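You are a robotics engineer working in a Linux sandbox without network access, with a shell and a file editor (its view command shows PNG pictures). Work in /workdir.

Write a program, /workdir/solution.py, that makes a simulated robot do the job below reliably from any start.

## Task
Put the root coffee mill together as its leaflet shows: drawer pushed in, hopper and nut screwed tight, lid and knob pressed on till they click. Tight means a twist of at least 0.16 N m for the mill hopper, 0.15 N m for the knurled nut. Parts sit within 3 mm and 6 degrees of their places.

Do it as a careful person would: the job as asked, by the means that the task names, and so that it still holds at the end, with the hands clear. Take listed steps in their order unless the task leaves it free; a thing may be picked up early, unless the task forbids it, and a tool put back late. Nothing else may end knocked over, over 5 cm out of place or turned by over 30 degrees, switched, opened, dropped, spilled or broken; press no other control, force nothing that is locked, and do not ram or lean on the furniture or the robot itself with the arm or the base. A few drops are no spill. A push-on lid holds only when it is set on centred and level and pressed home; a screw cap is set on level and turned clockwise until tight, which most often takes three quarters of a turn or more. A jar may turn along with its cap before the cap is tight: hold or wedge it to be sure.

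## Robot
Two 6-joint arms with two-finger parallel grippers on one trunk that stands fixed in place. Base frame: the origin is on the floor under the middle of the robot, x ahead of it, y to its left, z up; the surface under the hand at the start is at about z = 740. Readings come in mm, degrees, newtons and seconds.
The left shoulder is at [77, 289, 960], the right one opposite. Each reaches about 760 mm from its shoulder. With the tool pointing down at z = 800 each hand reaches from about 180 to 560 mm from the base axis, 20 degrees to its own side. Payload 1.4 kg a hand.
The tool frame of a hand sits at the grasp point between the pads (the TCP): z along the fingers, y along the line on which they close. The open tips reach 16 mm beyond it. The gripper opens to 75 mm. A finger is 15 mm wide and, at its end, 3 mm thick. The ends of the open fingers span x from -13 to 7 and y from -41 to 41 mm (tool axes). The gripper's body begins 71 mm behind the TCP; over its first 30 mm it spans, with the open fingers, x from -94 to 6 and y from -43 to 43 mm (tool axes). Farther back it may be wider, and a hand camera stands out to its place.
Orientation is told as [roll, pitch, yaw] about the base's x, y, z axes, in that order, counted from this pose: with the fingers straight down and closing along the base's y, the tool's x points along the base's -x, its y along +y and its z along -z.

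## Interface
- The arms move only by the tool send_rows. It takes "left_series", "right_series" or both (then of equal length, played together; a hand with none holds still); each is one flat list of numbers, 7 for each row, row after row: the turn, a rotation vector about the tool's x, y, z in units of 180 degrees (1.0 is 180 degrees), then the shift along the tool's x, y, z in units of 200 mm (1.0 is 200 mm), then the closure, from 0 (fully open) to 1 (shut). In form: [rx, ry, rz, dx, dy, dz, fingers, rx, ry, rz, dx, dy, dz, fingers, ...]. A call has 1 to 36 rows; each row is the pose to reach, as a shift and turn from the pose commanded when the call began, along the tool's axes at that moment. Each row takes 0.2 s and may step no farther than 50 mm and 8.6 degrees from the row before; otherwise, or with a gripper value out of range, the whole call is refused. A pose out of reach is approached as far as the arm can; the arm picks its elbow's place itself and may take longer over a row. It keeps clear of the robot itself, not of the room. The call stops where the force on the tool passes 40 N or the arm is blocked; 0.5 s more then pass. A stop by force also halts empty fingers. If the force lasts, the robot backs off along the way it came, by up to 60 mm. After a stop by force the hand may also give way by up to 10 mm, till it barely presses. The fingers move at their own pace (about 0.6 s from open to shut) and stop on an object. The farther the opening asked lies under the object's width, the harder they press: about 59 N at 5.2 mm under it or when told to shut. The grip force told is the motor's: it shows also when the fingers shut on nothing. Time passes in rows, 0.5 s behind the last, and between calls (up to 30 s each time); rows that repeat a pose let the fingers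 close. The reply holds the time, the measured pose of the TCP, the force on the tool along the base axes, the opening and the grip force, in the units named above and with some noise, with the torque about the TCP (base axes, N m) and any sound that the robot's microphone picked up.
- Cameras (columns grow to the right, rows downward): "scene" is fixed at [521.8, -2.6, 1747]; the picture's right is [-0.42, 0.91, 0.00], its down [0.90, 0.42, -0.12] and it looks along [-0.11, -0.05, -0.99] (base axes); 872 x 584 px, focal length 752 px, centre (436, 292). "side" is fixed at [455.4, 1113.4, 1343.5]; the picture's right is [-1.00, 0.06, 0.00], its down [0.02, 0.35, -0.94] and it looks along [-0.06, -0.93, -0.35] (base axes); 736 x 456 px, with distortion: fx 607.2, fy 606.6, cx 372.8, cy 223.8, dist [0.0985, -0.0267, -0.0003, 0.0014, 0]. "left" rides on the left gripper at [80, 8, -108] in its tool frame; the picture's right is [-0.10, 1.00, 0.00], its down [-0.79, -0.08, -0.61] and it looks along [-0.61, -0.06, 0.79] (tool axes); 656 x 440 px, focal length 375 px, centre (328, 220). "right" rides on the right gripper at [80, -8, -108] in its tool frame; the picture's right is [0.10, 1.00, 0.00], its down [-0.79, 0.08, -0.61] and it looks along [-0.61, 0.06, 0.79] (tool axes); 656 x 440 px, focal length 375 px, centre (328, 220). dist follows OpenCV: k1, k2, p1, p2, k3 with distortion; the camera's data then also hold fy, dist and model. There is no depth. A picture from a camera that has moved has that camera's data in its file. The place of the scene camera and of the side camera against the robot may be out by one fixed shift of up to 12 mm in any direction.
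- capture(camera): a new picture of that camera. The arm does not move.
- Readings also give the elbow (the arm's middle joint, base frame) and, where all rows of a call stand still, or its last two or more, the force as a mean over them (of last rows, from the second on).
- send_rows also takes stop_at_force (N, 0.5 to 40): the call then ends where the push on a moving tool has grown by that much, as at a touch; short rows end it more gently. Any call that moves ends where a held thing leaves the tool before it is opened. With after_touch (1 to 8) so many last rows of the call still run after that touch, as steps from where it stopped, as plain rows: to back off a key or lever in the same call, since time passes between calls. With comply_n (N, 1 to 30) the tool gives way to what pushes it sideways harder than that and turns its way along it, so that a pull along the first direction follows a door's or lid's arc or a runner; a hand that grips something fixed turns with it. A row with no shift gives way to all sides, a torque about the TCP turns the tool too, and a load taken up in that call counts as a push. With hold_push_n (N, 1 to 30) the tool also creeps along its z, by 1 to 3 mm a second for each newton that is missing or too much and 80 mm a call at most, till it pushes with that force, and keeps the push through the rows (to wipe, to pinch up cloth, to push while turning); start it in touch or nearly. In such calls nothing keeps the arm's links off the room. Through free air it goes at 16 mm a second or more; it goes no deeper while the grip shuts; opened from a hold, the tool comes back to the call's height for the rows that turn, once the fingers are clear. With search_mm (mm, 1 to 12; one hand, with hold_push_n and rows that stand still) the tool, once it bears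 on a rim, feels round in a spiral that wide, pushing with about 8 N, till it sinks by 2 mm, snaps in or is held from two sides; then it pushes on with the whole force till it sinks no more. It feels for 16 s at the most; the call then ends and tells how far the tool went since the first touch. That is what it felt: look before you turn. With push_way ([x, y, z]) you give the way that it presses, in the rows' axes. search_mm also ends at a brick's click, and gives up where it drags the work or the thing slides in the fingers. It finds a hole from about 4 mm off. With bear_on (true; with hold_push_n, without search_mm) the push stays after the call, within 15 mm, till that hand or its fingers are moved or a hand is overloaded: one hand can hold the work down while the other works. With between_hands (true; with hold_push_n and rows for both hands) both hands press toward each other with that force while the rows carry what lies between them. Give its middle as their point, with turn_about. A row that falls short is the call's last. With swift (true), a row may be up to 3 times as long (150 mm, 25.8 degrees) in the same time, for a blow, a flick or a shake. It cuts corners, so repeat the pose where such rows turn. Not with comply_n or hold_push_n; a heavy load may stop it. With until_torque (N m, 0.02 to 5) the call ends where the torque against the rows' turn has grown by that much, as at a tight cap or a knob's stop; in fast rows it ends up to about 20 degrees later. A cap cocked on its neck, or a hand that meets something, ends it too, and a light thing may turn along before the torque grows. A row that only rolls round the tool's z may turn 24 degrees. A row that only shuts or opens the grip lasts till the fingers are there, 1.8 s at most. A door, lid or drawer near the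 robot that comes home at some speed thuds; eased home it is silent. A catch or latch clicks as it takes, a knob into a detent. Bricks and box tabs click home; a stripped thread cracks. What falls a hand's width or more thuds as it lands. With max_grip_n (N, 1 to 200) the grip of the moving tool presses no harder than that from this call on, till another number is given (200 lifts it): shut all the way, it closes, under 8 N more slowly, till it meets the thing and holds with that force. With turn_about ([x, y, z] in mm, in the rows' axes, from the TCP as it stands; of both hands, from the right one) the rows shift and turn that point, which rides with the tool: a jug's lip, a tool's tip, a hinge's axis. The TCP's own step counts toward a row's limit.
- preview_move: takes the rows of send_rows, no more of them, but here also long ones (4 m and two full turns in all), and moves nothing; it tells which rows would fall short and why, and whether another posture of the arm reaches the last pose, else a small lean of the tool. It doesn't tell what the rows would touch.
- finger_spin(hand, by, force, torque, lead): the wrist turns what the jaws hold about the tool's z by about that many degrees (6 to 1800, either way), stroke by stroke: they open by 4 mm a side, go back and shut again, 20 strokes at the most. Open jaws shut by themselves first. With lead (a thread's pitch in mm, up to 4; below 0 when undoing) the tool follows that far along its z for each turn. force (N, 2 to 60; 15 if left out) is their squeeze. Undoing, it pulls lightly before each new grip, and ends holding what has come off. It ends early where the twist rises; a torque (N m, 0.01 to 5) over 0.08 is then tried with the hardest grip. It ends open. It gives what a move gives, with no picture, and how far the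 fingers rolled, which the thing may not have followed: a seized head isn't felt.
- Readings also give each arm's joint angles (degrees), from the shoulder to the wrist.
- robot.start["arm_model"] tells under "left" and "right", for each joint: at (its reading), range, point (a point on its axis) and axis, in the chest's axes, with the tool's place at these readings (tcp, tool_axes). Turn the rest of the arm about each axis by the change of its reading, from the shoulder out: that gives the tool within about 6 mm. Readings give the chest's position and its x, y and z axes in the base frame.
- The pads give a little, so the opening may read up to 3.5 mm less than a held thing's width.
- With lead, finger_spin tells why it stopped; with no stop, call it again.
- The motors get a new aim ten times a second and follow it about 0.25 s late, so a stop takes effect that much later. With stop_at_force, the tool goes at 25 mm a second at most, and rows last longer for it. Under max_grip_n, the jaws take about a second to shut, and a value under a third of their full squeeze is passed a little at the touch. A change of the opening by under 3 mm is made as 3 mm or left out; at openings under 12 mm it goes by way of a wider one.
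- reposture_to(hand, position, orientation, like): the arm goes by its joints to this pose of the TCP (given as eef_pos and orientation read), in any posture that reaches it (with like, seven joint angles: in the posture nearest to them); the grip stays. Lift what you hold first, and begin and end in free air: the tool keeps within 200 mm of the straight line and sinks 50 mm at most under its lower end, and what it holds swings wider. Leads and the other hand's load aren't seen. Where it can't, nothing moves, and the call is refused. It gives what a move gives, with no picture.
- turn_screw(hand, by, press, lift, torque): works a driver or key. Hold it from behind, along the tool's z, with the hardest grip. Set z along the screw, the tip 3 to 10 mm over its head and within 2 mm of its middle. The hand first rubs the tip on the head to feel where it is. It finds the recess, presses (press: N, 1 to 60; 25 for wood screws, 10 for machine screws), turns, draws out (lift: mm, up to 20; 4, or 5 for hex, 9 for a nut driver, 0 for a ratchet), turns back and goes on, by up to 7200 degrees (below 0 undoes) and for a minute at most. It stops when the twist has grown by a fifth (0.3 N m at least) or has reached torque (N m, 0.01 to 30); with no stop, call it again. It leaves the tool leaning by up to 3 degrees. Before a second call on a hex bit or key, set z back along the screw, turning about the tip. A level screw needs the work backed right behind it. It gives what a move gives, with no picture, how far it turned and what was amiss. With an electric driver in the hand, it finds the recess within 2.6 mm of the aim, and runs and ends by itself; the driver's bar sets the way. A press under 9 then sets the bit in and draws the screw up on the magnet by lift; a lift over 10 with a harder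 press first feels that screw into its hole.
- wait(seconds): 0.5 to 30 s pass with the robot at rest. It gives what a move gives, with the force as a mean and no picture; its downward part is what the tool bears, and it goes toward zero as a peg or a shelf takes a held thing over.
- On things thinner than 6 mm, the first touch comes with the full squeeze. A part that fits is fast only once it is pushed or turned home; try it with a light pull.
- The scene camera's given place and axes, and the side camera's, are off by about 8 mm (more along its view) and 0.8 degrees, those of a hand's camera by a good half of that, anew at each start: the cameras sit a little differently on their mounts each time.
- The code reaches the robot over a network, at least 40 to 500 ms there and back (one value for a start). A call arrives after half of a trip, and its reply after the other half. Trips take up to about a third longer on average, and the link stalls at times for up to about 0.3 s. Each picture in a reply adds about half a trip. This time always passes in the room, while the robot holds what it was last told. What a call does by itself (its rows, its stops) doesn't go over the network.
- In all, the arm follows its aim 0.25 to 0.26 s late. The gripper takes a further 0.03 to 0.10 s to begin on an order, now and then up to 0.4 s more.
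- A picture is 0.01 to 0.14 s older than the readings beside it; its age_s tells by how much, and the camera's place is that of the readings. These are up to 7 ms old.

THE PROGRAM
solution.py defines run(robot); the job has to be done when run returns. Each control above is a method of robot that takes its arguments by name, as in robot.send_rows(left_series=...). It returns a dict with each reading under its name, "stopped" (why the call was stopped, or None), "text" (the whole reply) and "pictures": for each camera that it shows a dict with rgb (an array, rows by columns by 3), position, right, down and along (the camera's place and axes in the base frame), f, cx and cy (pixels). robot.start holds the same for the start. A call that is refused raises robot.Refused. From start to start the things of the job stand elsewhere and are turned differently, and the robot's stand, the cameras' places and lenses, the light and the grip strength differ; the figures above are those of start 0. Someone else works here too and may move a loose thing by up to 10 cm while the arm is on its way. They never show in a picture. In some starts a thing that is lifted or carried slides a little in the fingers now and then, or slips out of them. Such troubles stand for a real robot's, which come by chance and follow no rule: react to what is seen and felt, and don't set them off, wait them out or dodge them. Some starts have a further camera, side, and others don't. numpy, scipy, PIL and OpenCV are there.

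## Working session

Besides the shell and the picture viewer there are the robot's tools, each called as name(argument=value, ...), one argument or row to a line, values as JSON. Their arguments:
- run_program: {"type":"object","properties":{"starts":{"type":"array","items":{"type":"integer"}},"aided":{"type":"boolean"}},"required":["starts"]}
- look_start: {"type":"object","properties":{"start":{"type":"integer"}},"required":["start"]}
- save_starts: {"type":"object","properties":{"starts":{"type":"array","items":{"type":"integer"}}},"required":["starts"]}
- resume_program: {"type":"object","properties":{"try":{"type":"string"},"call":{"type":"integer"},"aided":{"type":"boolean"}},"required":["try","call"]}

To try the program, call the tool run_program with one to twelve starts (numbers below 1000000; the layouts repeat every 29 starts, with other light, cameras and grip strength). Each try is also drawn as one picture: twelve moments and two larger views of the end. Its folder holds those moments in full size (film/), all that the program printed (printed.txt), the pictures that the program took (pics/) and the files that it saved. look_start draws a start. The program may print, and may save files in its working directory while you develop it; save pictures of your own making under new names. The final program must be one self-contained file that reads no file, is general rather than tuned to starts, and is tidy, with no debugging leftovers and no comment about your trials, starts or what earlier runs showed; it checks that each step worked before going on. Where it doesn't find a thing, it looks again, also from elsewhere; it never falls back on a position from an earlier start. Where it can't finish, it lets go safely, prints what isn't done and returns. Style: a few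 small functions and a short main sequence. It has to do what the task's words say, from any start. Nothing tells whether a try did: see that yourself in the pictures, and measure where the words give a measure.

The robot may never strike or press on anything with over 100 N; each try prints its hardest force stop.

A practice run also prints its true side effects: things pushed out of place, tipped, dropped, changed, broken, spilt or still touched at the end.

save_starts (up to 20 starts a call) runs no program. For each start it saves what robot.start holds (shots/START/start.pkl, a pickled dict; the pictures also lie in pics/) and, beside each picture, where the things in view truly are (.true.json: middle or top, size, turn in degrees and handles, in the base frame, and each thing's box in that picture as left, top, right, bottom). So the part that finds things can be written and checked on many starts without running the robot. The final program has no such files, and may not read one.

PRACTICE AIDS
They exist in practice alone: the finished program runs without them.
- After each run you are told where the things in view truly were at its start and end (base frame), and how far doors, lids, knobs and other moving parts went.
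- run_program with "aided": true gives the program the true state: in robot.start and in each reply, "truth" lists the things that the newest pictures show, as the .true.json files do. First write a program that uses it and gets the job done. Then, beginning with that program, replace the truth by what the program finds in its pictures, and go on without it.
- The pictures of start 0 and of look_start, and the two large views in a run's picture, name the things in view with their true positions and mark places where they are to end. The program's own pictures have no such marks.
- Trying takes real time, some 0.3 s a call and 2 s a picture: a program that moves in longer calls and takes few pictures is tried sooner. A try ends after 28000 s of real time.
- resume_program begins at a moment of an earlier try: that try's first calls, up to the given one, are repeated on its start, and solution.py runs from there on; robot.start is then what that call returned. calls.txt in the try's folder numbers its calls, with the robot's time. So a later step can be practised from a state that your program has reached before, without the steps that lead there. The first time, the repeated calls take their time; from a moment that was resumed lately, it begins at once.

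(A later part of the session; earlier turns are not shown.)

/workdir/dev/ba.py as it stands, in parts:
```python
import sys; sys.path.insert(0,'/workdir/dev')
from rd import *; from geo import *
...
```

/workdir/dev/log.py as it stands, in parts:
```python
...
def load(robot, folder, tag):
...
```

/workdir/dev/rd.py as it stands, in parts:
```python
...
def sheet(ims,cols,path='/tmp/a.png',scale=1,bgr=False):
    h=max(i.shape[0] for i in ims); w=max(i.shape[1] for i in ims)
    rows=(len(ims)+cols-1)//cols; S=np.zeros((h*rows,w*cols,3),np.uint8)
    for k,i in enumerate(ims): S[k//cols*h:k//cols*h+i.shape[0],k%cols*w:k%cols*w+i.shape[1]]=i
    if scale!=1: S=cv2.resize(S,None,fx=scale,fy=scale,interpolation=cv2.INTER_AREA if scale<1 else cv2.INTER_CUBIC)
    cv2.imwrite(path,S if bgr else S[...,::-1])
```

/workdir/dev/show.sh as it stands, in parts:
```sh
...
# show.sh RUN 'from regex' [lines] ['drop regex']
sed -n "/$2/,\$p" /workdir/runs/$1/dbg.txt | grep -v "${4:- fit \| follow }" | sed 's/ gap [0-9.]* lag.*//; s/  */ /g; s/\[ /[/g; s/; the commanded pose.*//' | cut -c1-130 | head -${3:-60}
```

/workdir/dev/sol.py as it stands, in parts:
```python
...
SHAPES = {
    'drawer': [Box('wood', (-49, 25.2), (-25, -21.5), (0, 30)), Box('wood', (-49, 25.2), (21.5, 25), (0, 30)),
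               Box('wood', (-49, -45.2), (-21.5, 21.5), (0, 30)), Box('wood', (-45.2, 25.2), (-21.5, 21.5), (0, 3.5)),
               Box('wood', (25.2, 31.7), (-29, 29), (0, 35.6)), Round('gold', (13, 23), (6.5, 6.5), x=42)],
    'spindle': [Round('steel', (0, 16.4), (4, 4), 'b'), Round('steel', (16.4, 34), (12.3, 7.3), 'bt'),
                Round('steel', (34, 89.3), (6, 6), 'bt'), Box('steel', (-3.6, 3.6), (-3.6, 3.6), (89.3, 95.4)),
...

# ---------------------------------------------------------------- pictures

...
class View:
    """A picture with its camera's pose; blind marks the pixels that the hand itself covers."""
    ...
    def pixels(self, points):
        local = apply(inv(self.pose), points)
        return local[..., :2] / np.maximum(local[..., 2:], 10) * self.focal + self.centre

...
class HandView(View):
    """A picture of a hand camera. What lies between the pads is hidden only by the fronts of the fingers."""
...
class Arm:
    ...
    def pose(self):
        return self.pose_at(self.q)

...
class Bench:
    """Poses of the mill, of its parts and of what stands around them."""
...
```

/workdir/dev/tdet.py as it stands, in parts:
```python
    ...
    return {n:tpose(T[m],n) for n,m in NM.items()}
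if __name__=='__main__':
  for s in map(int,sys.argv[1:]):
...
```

run_program(
  starts=[0,2,3,12],
  aided=true,
)

```text
start 0: the program ran to its end; ended at 661 s after 206 calls; force stops 0; side effects: none; picture: runs/028_start0/film.png
truly, at the start (base frame, mm): mill drawer middle [452.0, 117.0, 758.0], turned -143.0 degrees; burr spindle middle [376.0, -180.0, 794.0], turned -166.0 degrees; ring burr middle [597.0, -118.0, 748.0], turned 80.0 degrees; spacer ring middle [425.0, 39.0, 744.0], turned -42.0 degrees; mill crank middle [332.0, 39.0, 753.0], turned 14.0 degrees; mill hopper middle [651.0, -40.0, 765.0], turned -172.0 degrees; hopper lid middle [403.0, -62.0, 749.0], turned -170.0 degrees; knurled nut middle [280.0, -126.0, 748.0], turned 88.0 degrees; crank knob middle [581.0, 102.0, 754.0], turned -159.0 degrees; spindle block middle [376.0, -180.0, 748.0], turned -166.0 degrees; roof peg middle [181.0, -380.0, 760.0], turned -135.0 degrees; peg block middle [164.0, -397.0, 751.0], turned -135.0 degrees; coffee mill leaflet middle [665.0, -279.0, 873.0], turned -131.0 degrees; vent cowl middle [206.0, -475.0, 755.0], turned -135.0 degrees; root coffee carton middle [627.0, 278.0, 750.0], turned -38.0 degrees
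truly, at the end (base frame, mm): mill drawer middle [401.0, -426.0, 758.0], turned -160.0 degrees; burr spindle middle [450.0, -219.0, 749.0], turned 62.0 degrees; ring burr middle [519.0, 215.0, 748.0], turned 86.0 degrees; spacer ring middle [387.0, -59.0, 744.0], turned 130.0 degrees; mill crank middle [538.0, 121.0, 749.0], turned -31.0 degrees; mill hopper middle [570.0, -41.0, 769.0], turned -84.0 degrees; hopper lid middle [345.0, 6.0, 749.0], turned 176.0 degrees; knurled nut middle [388.0, 101.0, 753.0], turned -165.0 degrees; crank knob middle [429.0, -145.0, 753.0], turned -174.0 degrees; root drying tray middle [83.0, -507.0, 751.0], turned -135.0 degrees; vent cowl middle [206.0, -475.0, 755.0], turned -135.0 degrees; roof peg middle [181.0, -380.0, 760.0], turned -135.0 degrees; peg block middle [164.0, -397.0, 751.0], turned -135.0 degrees; drying safe leaflet middle [156.0, -863.0, 873.0], turned -135.0 degrees
truly, parts that move: yellow mailer right inner wall turns from 90 (shut) to 0 (open) degrees: 0 at the start, 0 to 0 on the way, 0 at the end; yellow mailer right wall top turns from 90 (shut) to 0 (open) degrees: 0 at the start, 0 to 0 on the way, 0 at the end; yellow mailer right outer wall turns from 90 (shut) to 0 (open) degrees: -0 at the start, -0 to -0 on the way, -0 at the end; yellow mailer right front ear turns from 90 (shut) to 0 (open) degrees: -0 at the start, -0 to -0 on the way, -0 at the end; yellow mailer right back ear turns from 90 (shut) to 0 (open) degrees: 0 at the start, 0 to 0 on the way, 0 at the end; yellow mailer right lid wing turns from 90 (shut) to 0 (open) degrees: 0 at the start, 0 to 0 on the way, 0 at the end
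hopper the right arm did not arrive: stopped in row 6 (right hand): the held thing left the tool; the commanded pose is now the measured one

start 2: the program ran to its end; ended at 774 s after 209 calls; force stops 0; side effects: none; picture: runs/028_start2/film.png
truly, at the start (base frame, mm): mill drawer middle [594.0, 237.0, 758.0], turned 114.0 degrees; burr spindle middle [535.0, -161.0, 794.0], turned -94.0 degrees; ring burr middle [461.0, 129.0, 748.0], turned 80.0 degrees; spacer ring middle [599.0, -144.0, 744.0], turned -40.0 degrees; mill crank middle [433.0, -212.0, 753.0], turned 153.0 degrees; mill hopper middle [379.0, 152.0, 765.0], turned 7.0 degrees; hopper lid middle [359.0, 22.0, 749.0], turned 76.0 degrees; knurled nut middle [571.0, 118.0, 748.0], turned 138.0 degrees; crank knob middle [390.0, -68.0, 754.0], turned 150.0 degrees; root coffee carton middle [347.0, 390.0, 750.0], turned 7.0 degrees; yellow mailer right front ear middle [322.0, 571.0, 741.0], turned to -0.0 degrees (shut 90.0, open 0.0); yellow mailer right inner wall middle [405.0, 494.0, 741.0], turned to 0.0 degrees (shut 90.0, open 0.0); yellow mailer right wall top middle [405.0, 527.0, 741.0], turned to 0.0 degrees (shut 90.0, open 0.0); yellow mailer right outer wall middle [405.0, 561.0, 741.0], turned to -0.0 degrees (shut 90.0, open 0.0); yellow mailer front wall middle [321.0, 690.0, 741.0], turned to 0.0 degrees (shut 90.0, open 0.0); wrapped soap middle [492.0, 395.0, 749.0], turned -5.0 degrees
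truly, at the end (base frame, mm): mill drawer middle [472.0, -327.0, 758.0], turned 44.0 degrees; burr spindle middle [535.0, -161.0, 794.0], turned -94.0 degrees; ring burr middle [412.0, -89.0, 759.0], turned 89.0 degrees; spacer ring middle [442.0, 166.0, 744.0], turned 5.0 degrees; mill crank middle [347.0, 111.0, 753.0], turned 167.0 degrees; mill hopper middle [339.0, -183.0, 765.0], turned -91.0 degrees; hopper lid middle [334.0, -119.0, 749.0], turned 64.0 degrees; knurled nut middle [449.0, -175.0, 748.0], turned 109.0 degrees; crank knob middle [416.0, 206.0, 755.0], turned 159.0 degrees; flower drying tray middle [362.0, -570.0, 751.0], turned -90.0 degrees; leaf drying tray middle [362.0, -420.0, 751.0], turned -90.0 degrees; root coffee carton middle [347.0, 390.0, 750.0], turned 7.0 degrees; yellow mailer right wall top middle [405.0, 527.0, 741.0], turned to 0.0 degrees (shut 90.0, open 0.0); yellow mailer right outer wall middle [405.0, 561.0, 741.0], turned to -0.0 degrees (shut 90.0, open 0.0); yellow mailer right inner wall middle [405.0, 494.0, 741.0], turned to 0.0 degrees (shut 90.0, open 0.0)
truly, parts that move: yellow mailer right front ear turns from 90 (shut) to 0 (open) degrees: -0 at the start, -0 to -0 on the way, -0 at the end; yellow mailer right inner wall turns from 90 (shut) to 0 (open) degrees: 0 at the start, 0 to 0 on the way, 0 at the end; yellow mailer right wall top turns from 90 (shut) to 0 (open) degrees: 0 at the start, 0 to 0 on the way, 0 at the end; yellow mailer right outer wall turns from 90 (shut) to 0 (open) degrees: -0 at the start, -0 to -0 on the way, -0 at the end; yellow mailer front wall turns from 90 (shut) to 0 (open) degrees: 0 at the start, 0 to 0 on the way, 0 at the end; yellow mailer right back ear turns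 from 90 (shut) to 0 (open) degrees: 0 at the start, 0 to 0 on the way, 0 at the end; yellow mailer right lid wing turns from 90 (shut) to 0 (open) degrees: 0 at the start, 0 to 0 on the way, 0 at the end
spindle the right hand is held up

start 3: the program ran to its end; ended at 738 s after 225 calls; force stops 1, the hardest at 40 N; side effects: none; picture: runs/028_start3/film.png
truly, at the start (base frame, mm): mill drawer middle [576.0, 80.0, 758.0], turned -179.0 degrees; burr spindle middle [497.0, -313.0, 794.0], turned -143.0 degrees; ring burr middle [437.0, -264.0, 748.0], turned 63.0 degrees; spacer ring middle [313.0, -37.0, 744.0], turned 108.0 degrees; mill crank middle [290.0, -202.0, 753.0], turned -73.0 degrees; mill hopper middle [666.0, -25.0, 765.0], turned 133.0 degrees; hopper lid middle [323.0, -309.0, 749.0], turned -169.0 degrees; knurled nut middle [407.0, -61.0, 748.0], turned 39.0 degrees; crank knob middle [482.0, 12.0, 754.0], turned -104.0 degrees; roof peg middle [216.0, -416.0, 760.0], turned -135.0 degrees; peg block middle [199.0, -433.0, 751.0], turned -135.0 degrees; roof peg middle [182.0, -450.0, 760.0], turned -135.0 degrees; spindle block middle [497.0, -313.0, 748.0], turned -143.0 degrees; leaf drying tray middle [100.0, -341.0, 751.0], turned -135.0 degrees; vent cowl middle [242.0, -511.0, 755.0], turned -135.0 degrees; root drying tray middle [118.0, -542.0, 751.0], turned -135.0 degrees
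truly, at the end (base frame, mm): mill drawer middle [583.0, 78.0, 758.0], turned -177.0 degrees; burr spindle middle [531.0, -299.0, 760.0], turned -98.0 degrees; ring burr middle [415.0, -70.0, 759.0], turned 89.0 degrees; spacer ring middle [416.0, 33.0, 744.0], turned 145.0 degrees; mill crank middle [284.0, -211.0, 749.0], turned -64.0 degrees; mill hopper middle [496.0, 72.0, 765.0], turned 132.0 degrees; hopper lid middle [455.0, -266.0, 749.0], turned 163.0 degrees; knurled nut middle [469.0, 150.0, 753.0], turned 105.0 degrees; crank knob middle [425.0, -182.0, 755.0], turned 84.0 degrees; roof peg middle [182.0, -450.0, 760.0], turned -135.0 degrees; root drying tray middle [118.0, -542.0, 751.0], turned -135.0 degrees; roof peg middle [216.0, -416.0, 760.0], turned -135.0 degrees; vent cowl middle [242.0, -511.0, 755.0], turned -135.0 degrees; peg block middle [199.0, -433.0, 751.0], turned -135.0 degrees; leaf drying tray middle [100.0, -341.0, 751.0], turned -135.0 degrees
truly, parts that move: yellow mailer right inner wall turns from 90 (shut) to 0 (open) degrees: 0 at the start, 0 to 0 on the way, 0 at the end; yellow mailer right wall top turns from 90 (shut) to 0 (open) degrees: 0 at the start, 0 to 0 on the way, 0 at the end; yellow mailer right front ear turns from 90 (shut) to 0 (open) degrees: -0 at the start, -0 to -0 on the way, -0 at the end; yellow mailer right outer wall turns from 90 (shut) to 0 (open) degrees: -0 at the start, -0 to -0 on the way, -0 at the end; yellow mailer right back ear turns from 90 (shut) to 0 (open) degrees: 0 at the start, 0 to 0 on the way, 0 at the end
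crank the right arm did not arrive: stopped in row 8 (right hand): the held thing left the tool; the commanded pose is now the measured one
drawer the left arm did not arrive: stopped in row 5 (left hand): the force on the tool passed its limit at 40 N (the readings are from after the stop); the commanded pose is now the measured one

start 12: the program ran to its end; ended at 751 s after 228 calls; force stops 0; side effects: none; picture: runs/028_start12/film.png
truly, at the start (base frame, mm): mill drawer middle [389.0, -23.0, 758.0], turned 102.0 degrees; burr spindle middle [552.0, -108.0, 794.0], turned -74.0 degrees; ring burr middle [545.0, 163.0, 748.0], turned 53.0 degrees; spacer ring middle [647.0, -139.0, 744.0], turned 38.0 degrees; mill crank middle [440.0, -155.0, 753.0], turned 89.0 degrees; mill hopper middle [356.0, 147.0, 765.0], turned -138.0 degrees; hopper lid middle [325.0, -158.0, 749.0], turned 52.0 degrees; knurled nut middle [418.0, 242.0, 748.0], turned -169.0 degrees; crank knob middle [260.0, 21.0, 754.0], turned 130.0 degrees; root coffee carton middle [347.0, 390.0, 750.0], turned 7.0 degrees; spindle block middle [552.0, -108.0, 748.0], turned -74.0 degrees; leaf drying tray middle [362.0, -420.0, 751.0], turned -90.0 degrees
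truly, at the end (base frame, mm): mill drawer middle [478.0, -150.0, 758.0], turned 74.0 degrees; burr spindle middle [380.0, 89.0, 749.0], turned -64.0 degrees; ring burr middle [548.0, 220.0, 759.0], turned -105.0 degrees; spacer ring middle [616.0, -152.0, 744.0], turned -173.0 degrees; mill crank middle [401.0, -233.0, 745.0], turned 102.0 degrees; mill hopper middle [511.0, 156.0, 769.0], turned 58.0 degrees; hopper lid middle [391.0, 172.0, 749.0], turned 69.0 degrees; knurled nut middle [340.0, -66.0, 749.0], turned -75.0 degrees; crank knob middle [348.0, 50.0, 754.0], turned 144.0 degrees; yellow mailer right front ear middle [322.0, 571.0, 741.0], turned to -0.0 degrees (shut 90.0, open 0.0); flower drying tray middle [362.0, -570.0, 751.0], turned -90.0 degrees; yellow mailer front wall middle [321.0, 690.0, 741.0], turned to 0.0 degrees (shut 90.0, open 0.0); root coffee carton middle [347.0, 390.0, 750.0], turned 7.0 degrees; leaf drying tray middle [362.0, -420.0, 751.0], turned -90.0 degrees; yellow mailer right wall top middle [405.0, 527.0, 741.0], turned to 0.0 degrees (shut 90.0, open 0.0); yellow mailer right outer wall middle [405.0, 561.0, 741.0], turned to -0.0 degrees (shut 90.0, open 0.0)
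truly, parts that move: yellow mailer right front ear turns from 90 (shut) to 0 (open) degrees: -0 at the start, -0 to -0 on the way, -0 at the end; yellow mailer front wall turns from 90 (shut) to 0 (open) degrees: 0 at the start, 0 to 0 on the way, 0 at the end; yellow mailer right wall top turns from 90 (shut) to 0 (open) degrees: 0 at the start, 0 to 0 on the way, 0 at the end; yellow mailer right outer wall turns from 90 (shut) to 0 (open) degrees: -0 at the start, -0 to -0 on the way, -0 at the end; yellow mailer right inner wall turns from 90 (shut) to 0 (open) degrees: 0 at the start, 0 to 0 on the way, 0 at the end; yellow mailer right back ear turns from 90 (shut) to 0 (open) degrees: 0 at the start, 0 to 0 on the way, 0 at the end; yellow mailer right lid wing turns from 90 (shut) to 0 (open) degrees: 0 at the start, 0 to 0 on the way, 0 at the end
knob the knob is not where it was
```

```bash
cd /workdir; cat > dev/cases.py <<'E'
import sys,pickle,glob; sys.path.insert(0,'/workdir/dev')
from sol import *; import rd
def cases(pat='028*'):
    out=[]
    for p in sorted(glob.glob('/workdir/runs/'+pat)):
        L=rd.load(p); f=open(p+'/cases.pkl','rb')
        while True:
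            try: c=pickle.load(f)
            except EOFError: break
            c['run']=p.split('start')[-1]; c['ov']=View(L[c['scene']][2]['pictures']['scene']); c['V']=[]
            for v in c['views']:
                V=HandView(L[v['n']][2]['pictures'][v['side']],v['mount'],v['gap']); V.pose=v['pose']; c['V'].append(V)
            b=Bench.__new__(Bench); vars(b).update(c['bench']); b.overview=c['ov']; c['b']=b; out.append(c)
    return sorted(out,key=lambda c:list(SHAPES).index(c['name']))
def crop(V,place,mm,W=130):
    u=V.pixels(np.array([place]))[0]; z=W/(mm*V.focal/norm(place-V.pose[:3,3])); M=np.array([[z,0,W/2-z*u[0]],[0,z,W/2-z*u[1]]])
    return cv2.warpAffine(V.rgb.astype(np.uint8),M,(W,W),flags=cv2.INTER_CUBIC),M
MM=dict(drawer=130,spindle=135,crank=110,hopper=95,lid=80,burr=60,nut=45,knob=48,spacer=40)
if __name__=='__main__':
    ims=[]
    for c in cases():
        if c['name'] not in sys.argv[1:]: continue
        row=[crop(V,c['place'],MM[c['name']],170)[0] for V in [c['ov']]+c['V']]; row+=[row[0]*0]*(4-len(row))
        cv2.putText(row[0],f"{c['run']} t{c['truth']['tilt']} z{c['truth']['centre'][2]:.0f}",(2,12),0,0.45,(255,255,0),1); ims+=row
    rd.sheet(ims,8)
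E
python3 dev/cases.py knob nut burr lid
```

```text
(no output)
```

View /tmp/a.png

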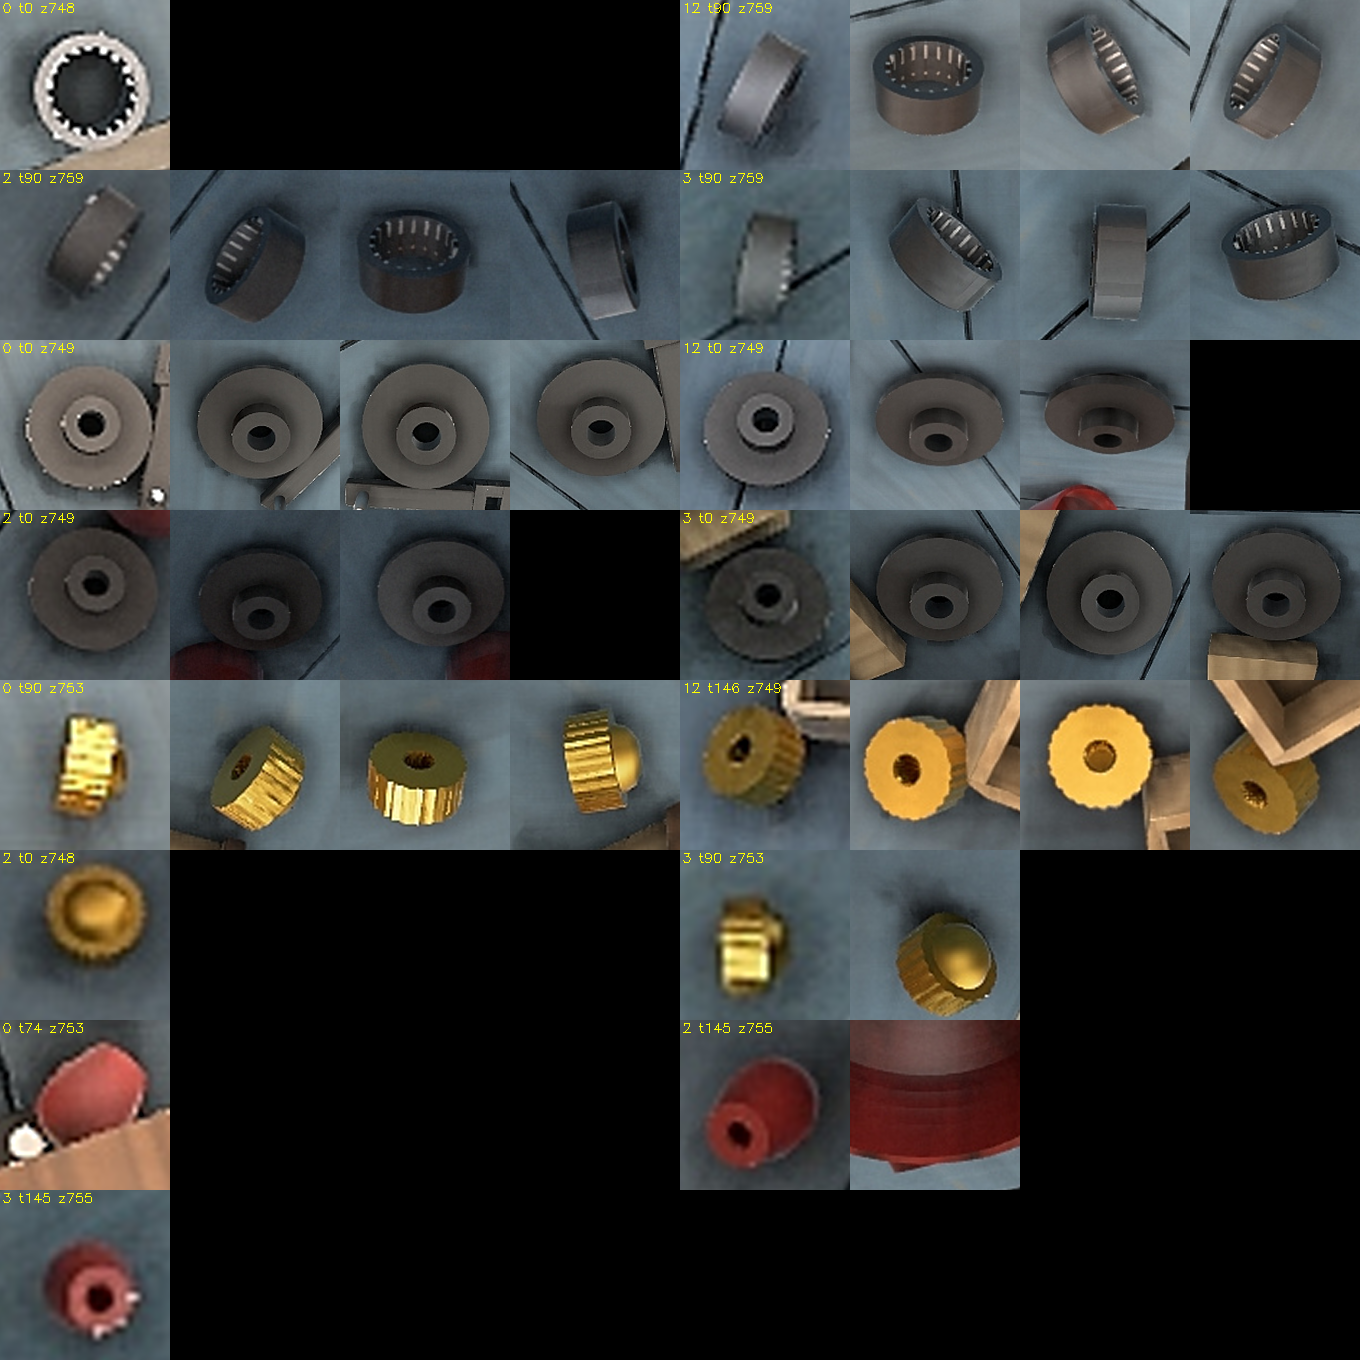

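```bash
cd /workdir; python3 dev/cases.py drawer spindle hopper crank spacer
```

```text
(no output)
```

View /tmp/a.png

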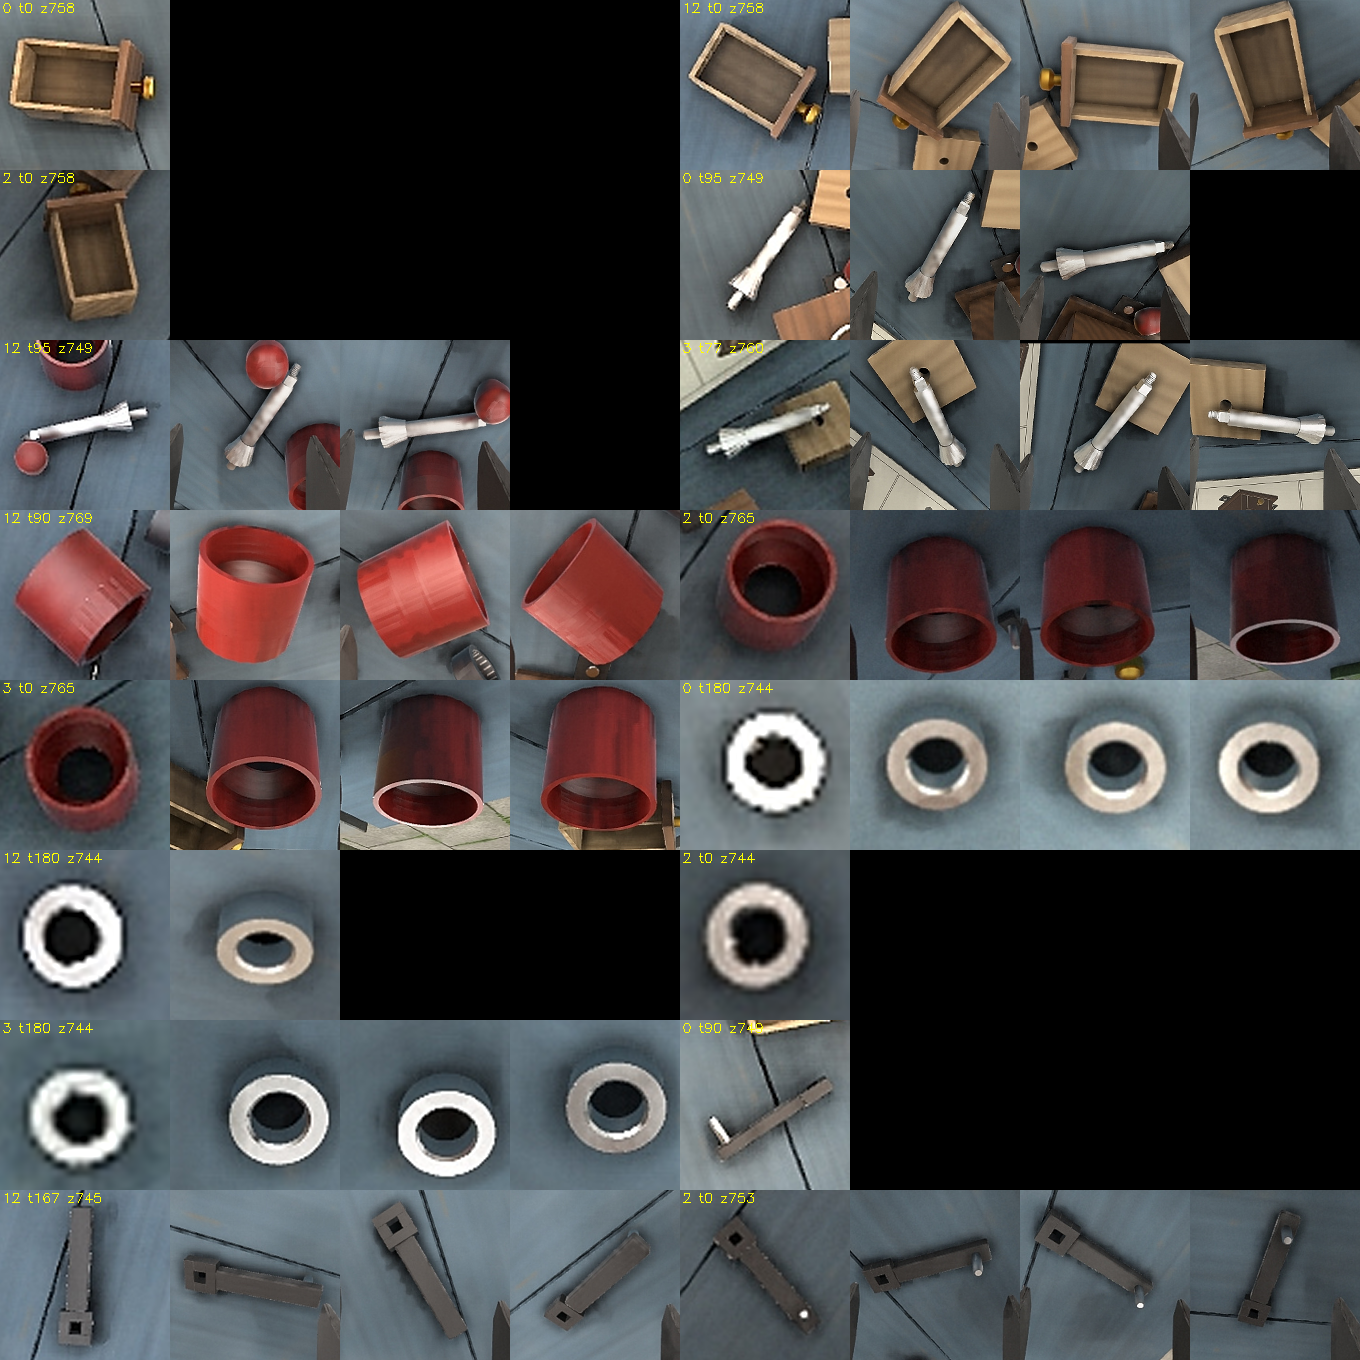

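```bash
cd /workdir; cat > /tmp/z.py <<'E'
import sys; sys.path.insert(0,'/workdir/dev')
from cases import *
ims=[]
for c in cases():
    if (c['name'],c['run']) in (('burr','12'),('burr','2'),('hopper','12')):
        ims+=[np.clip((crop(V,c['place'],MM[c['name']]*0.9,300)[0]/255.)**0.6*290,0,255).astype(np.uint8) for V in c['V']]
rd.sheet(ims,5)
E
python3 /tmp/z.py
```

```text
(no output)
```

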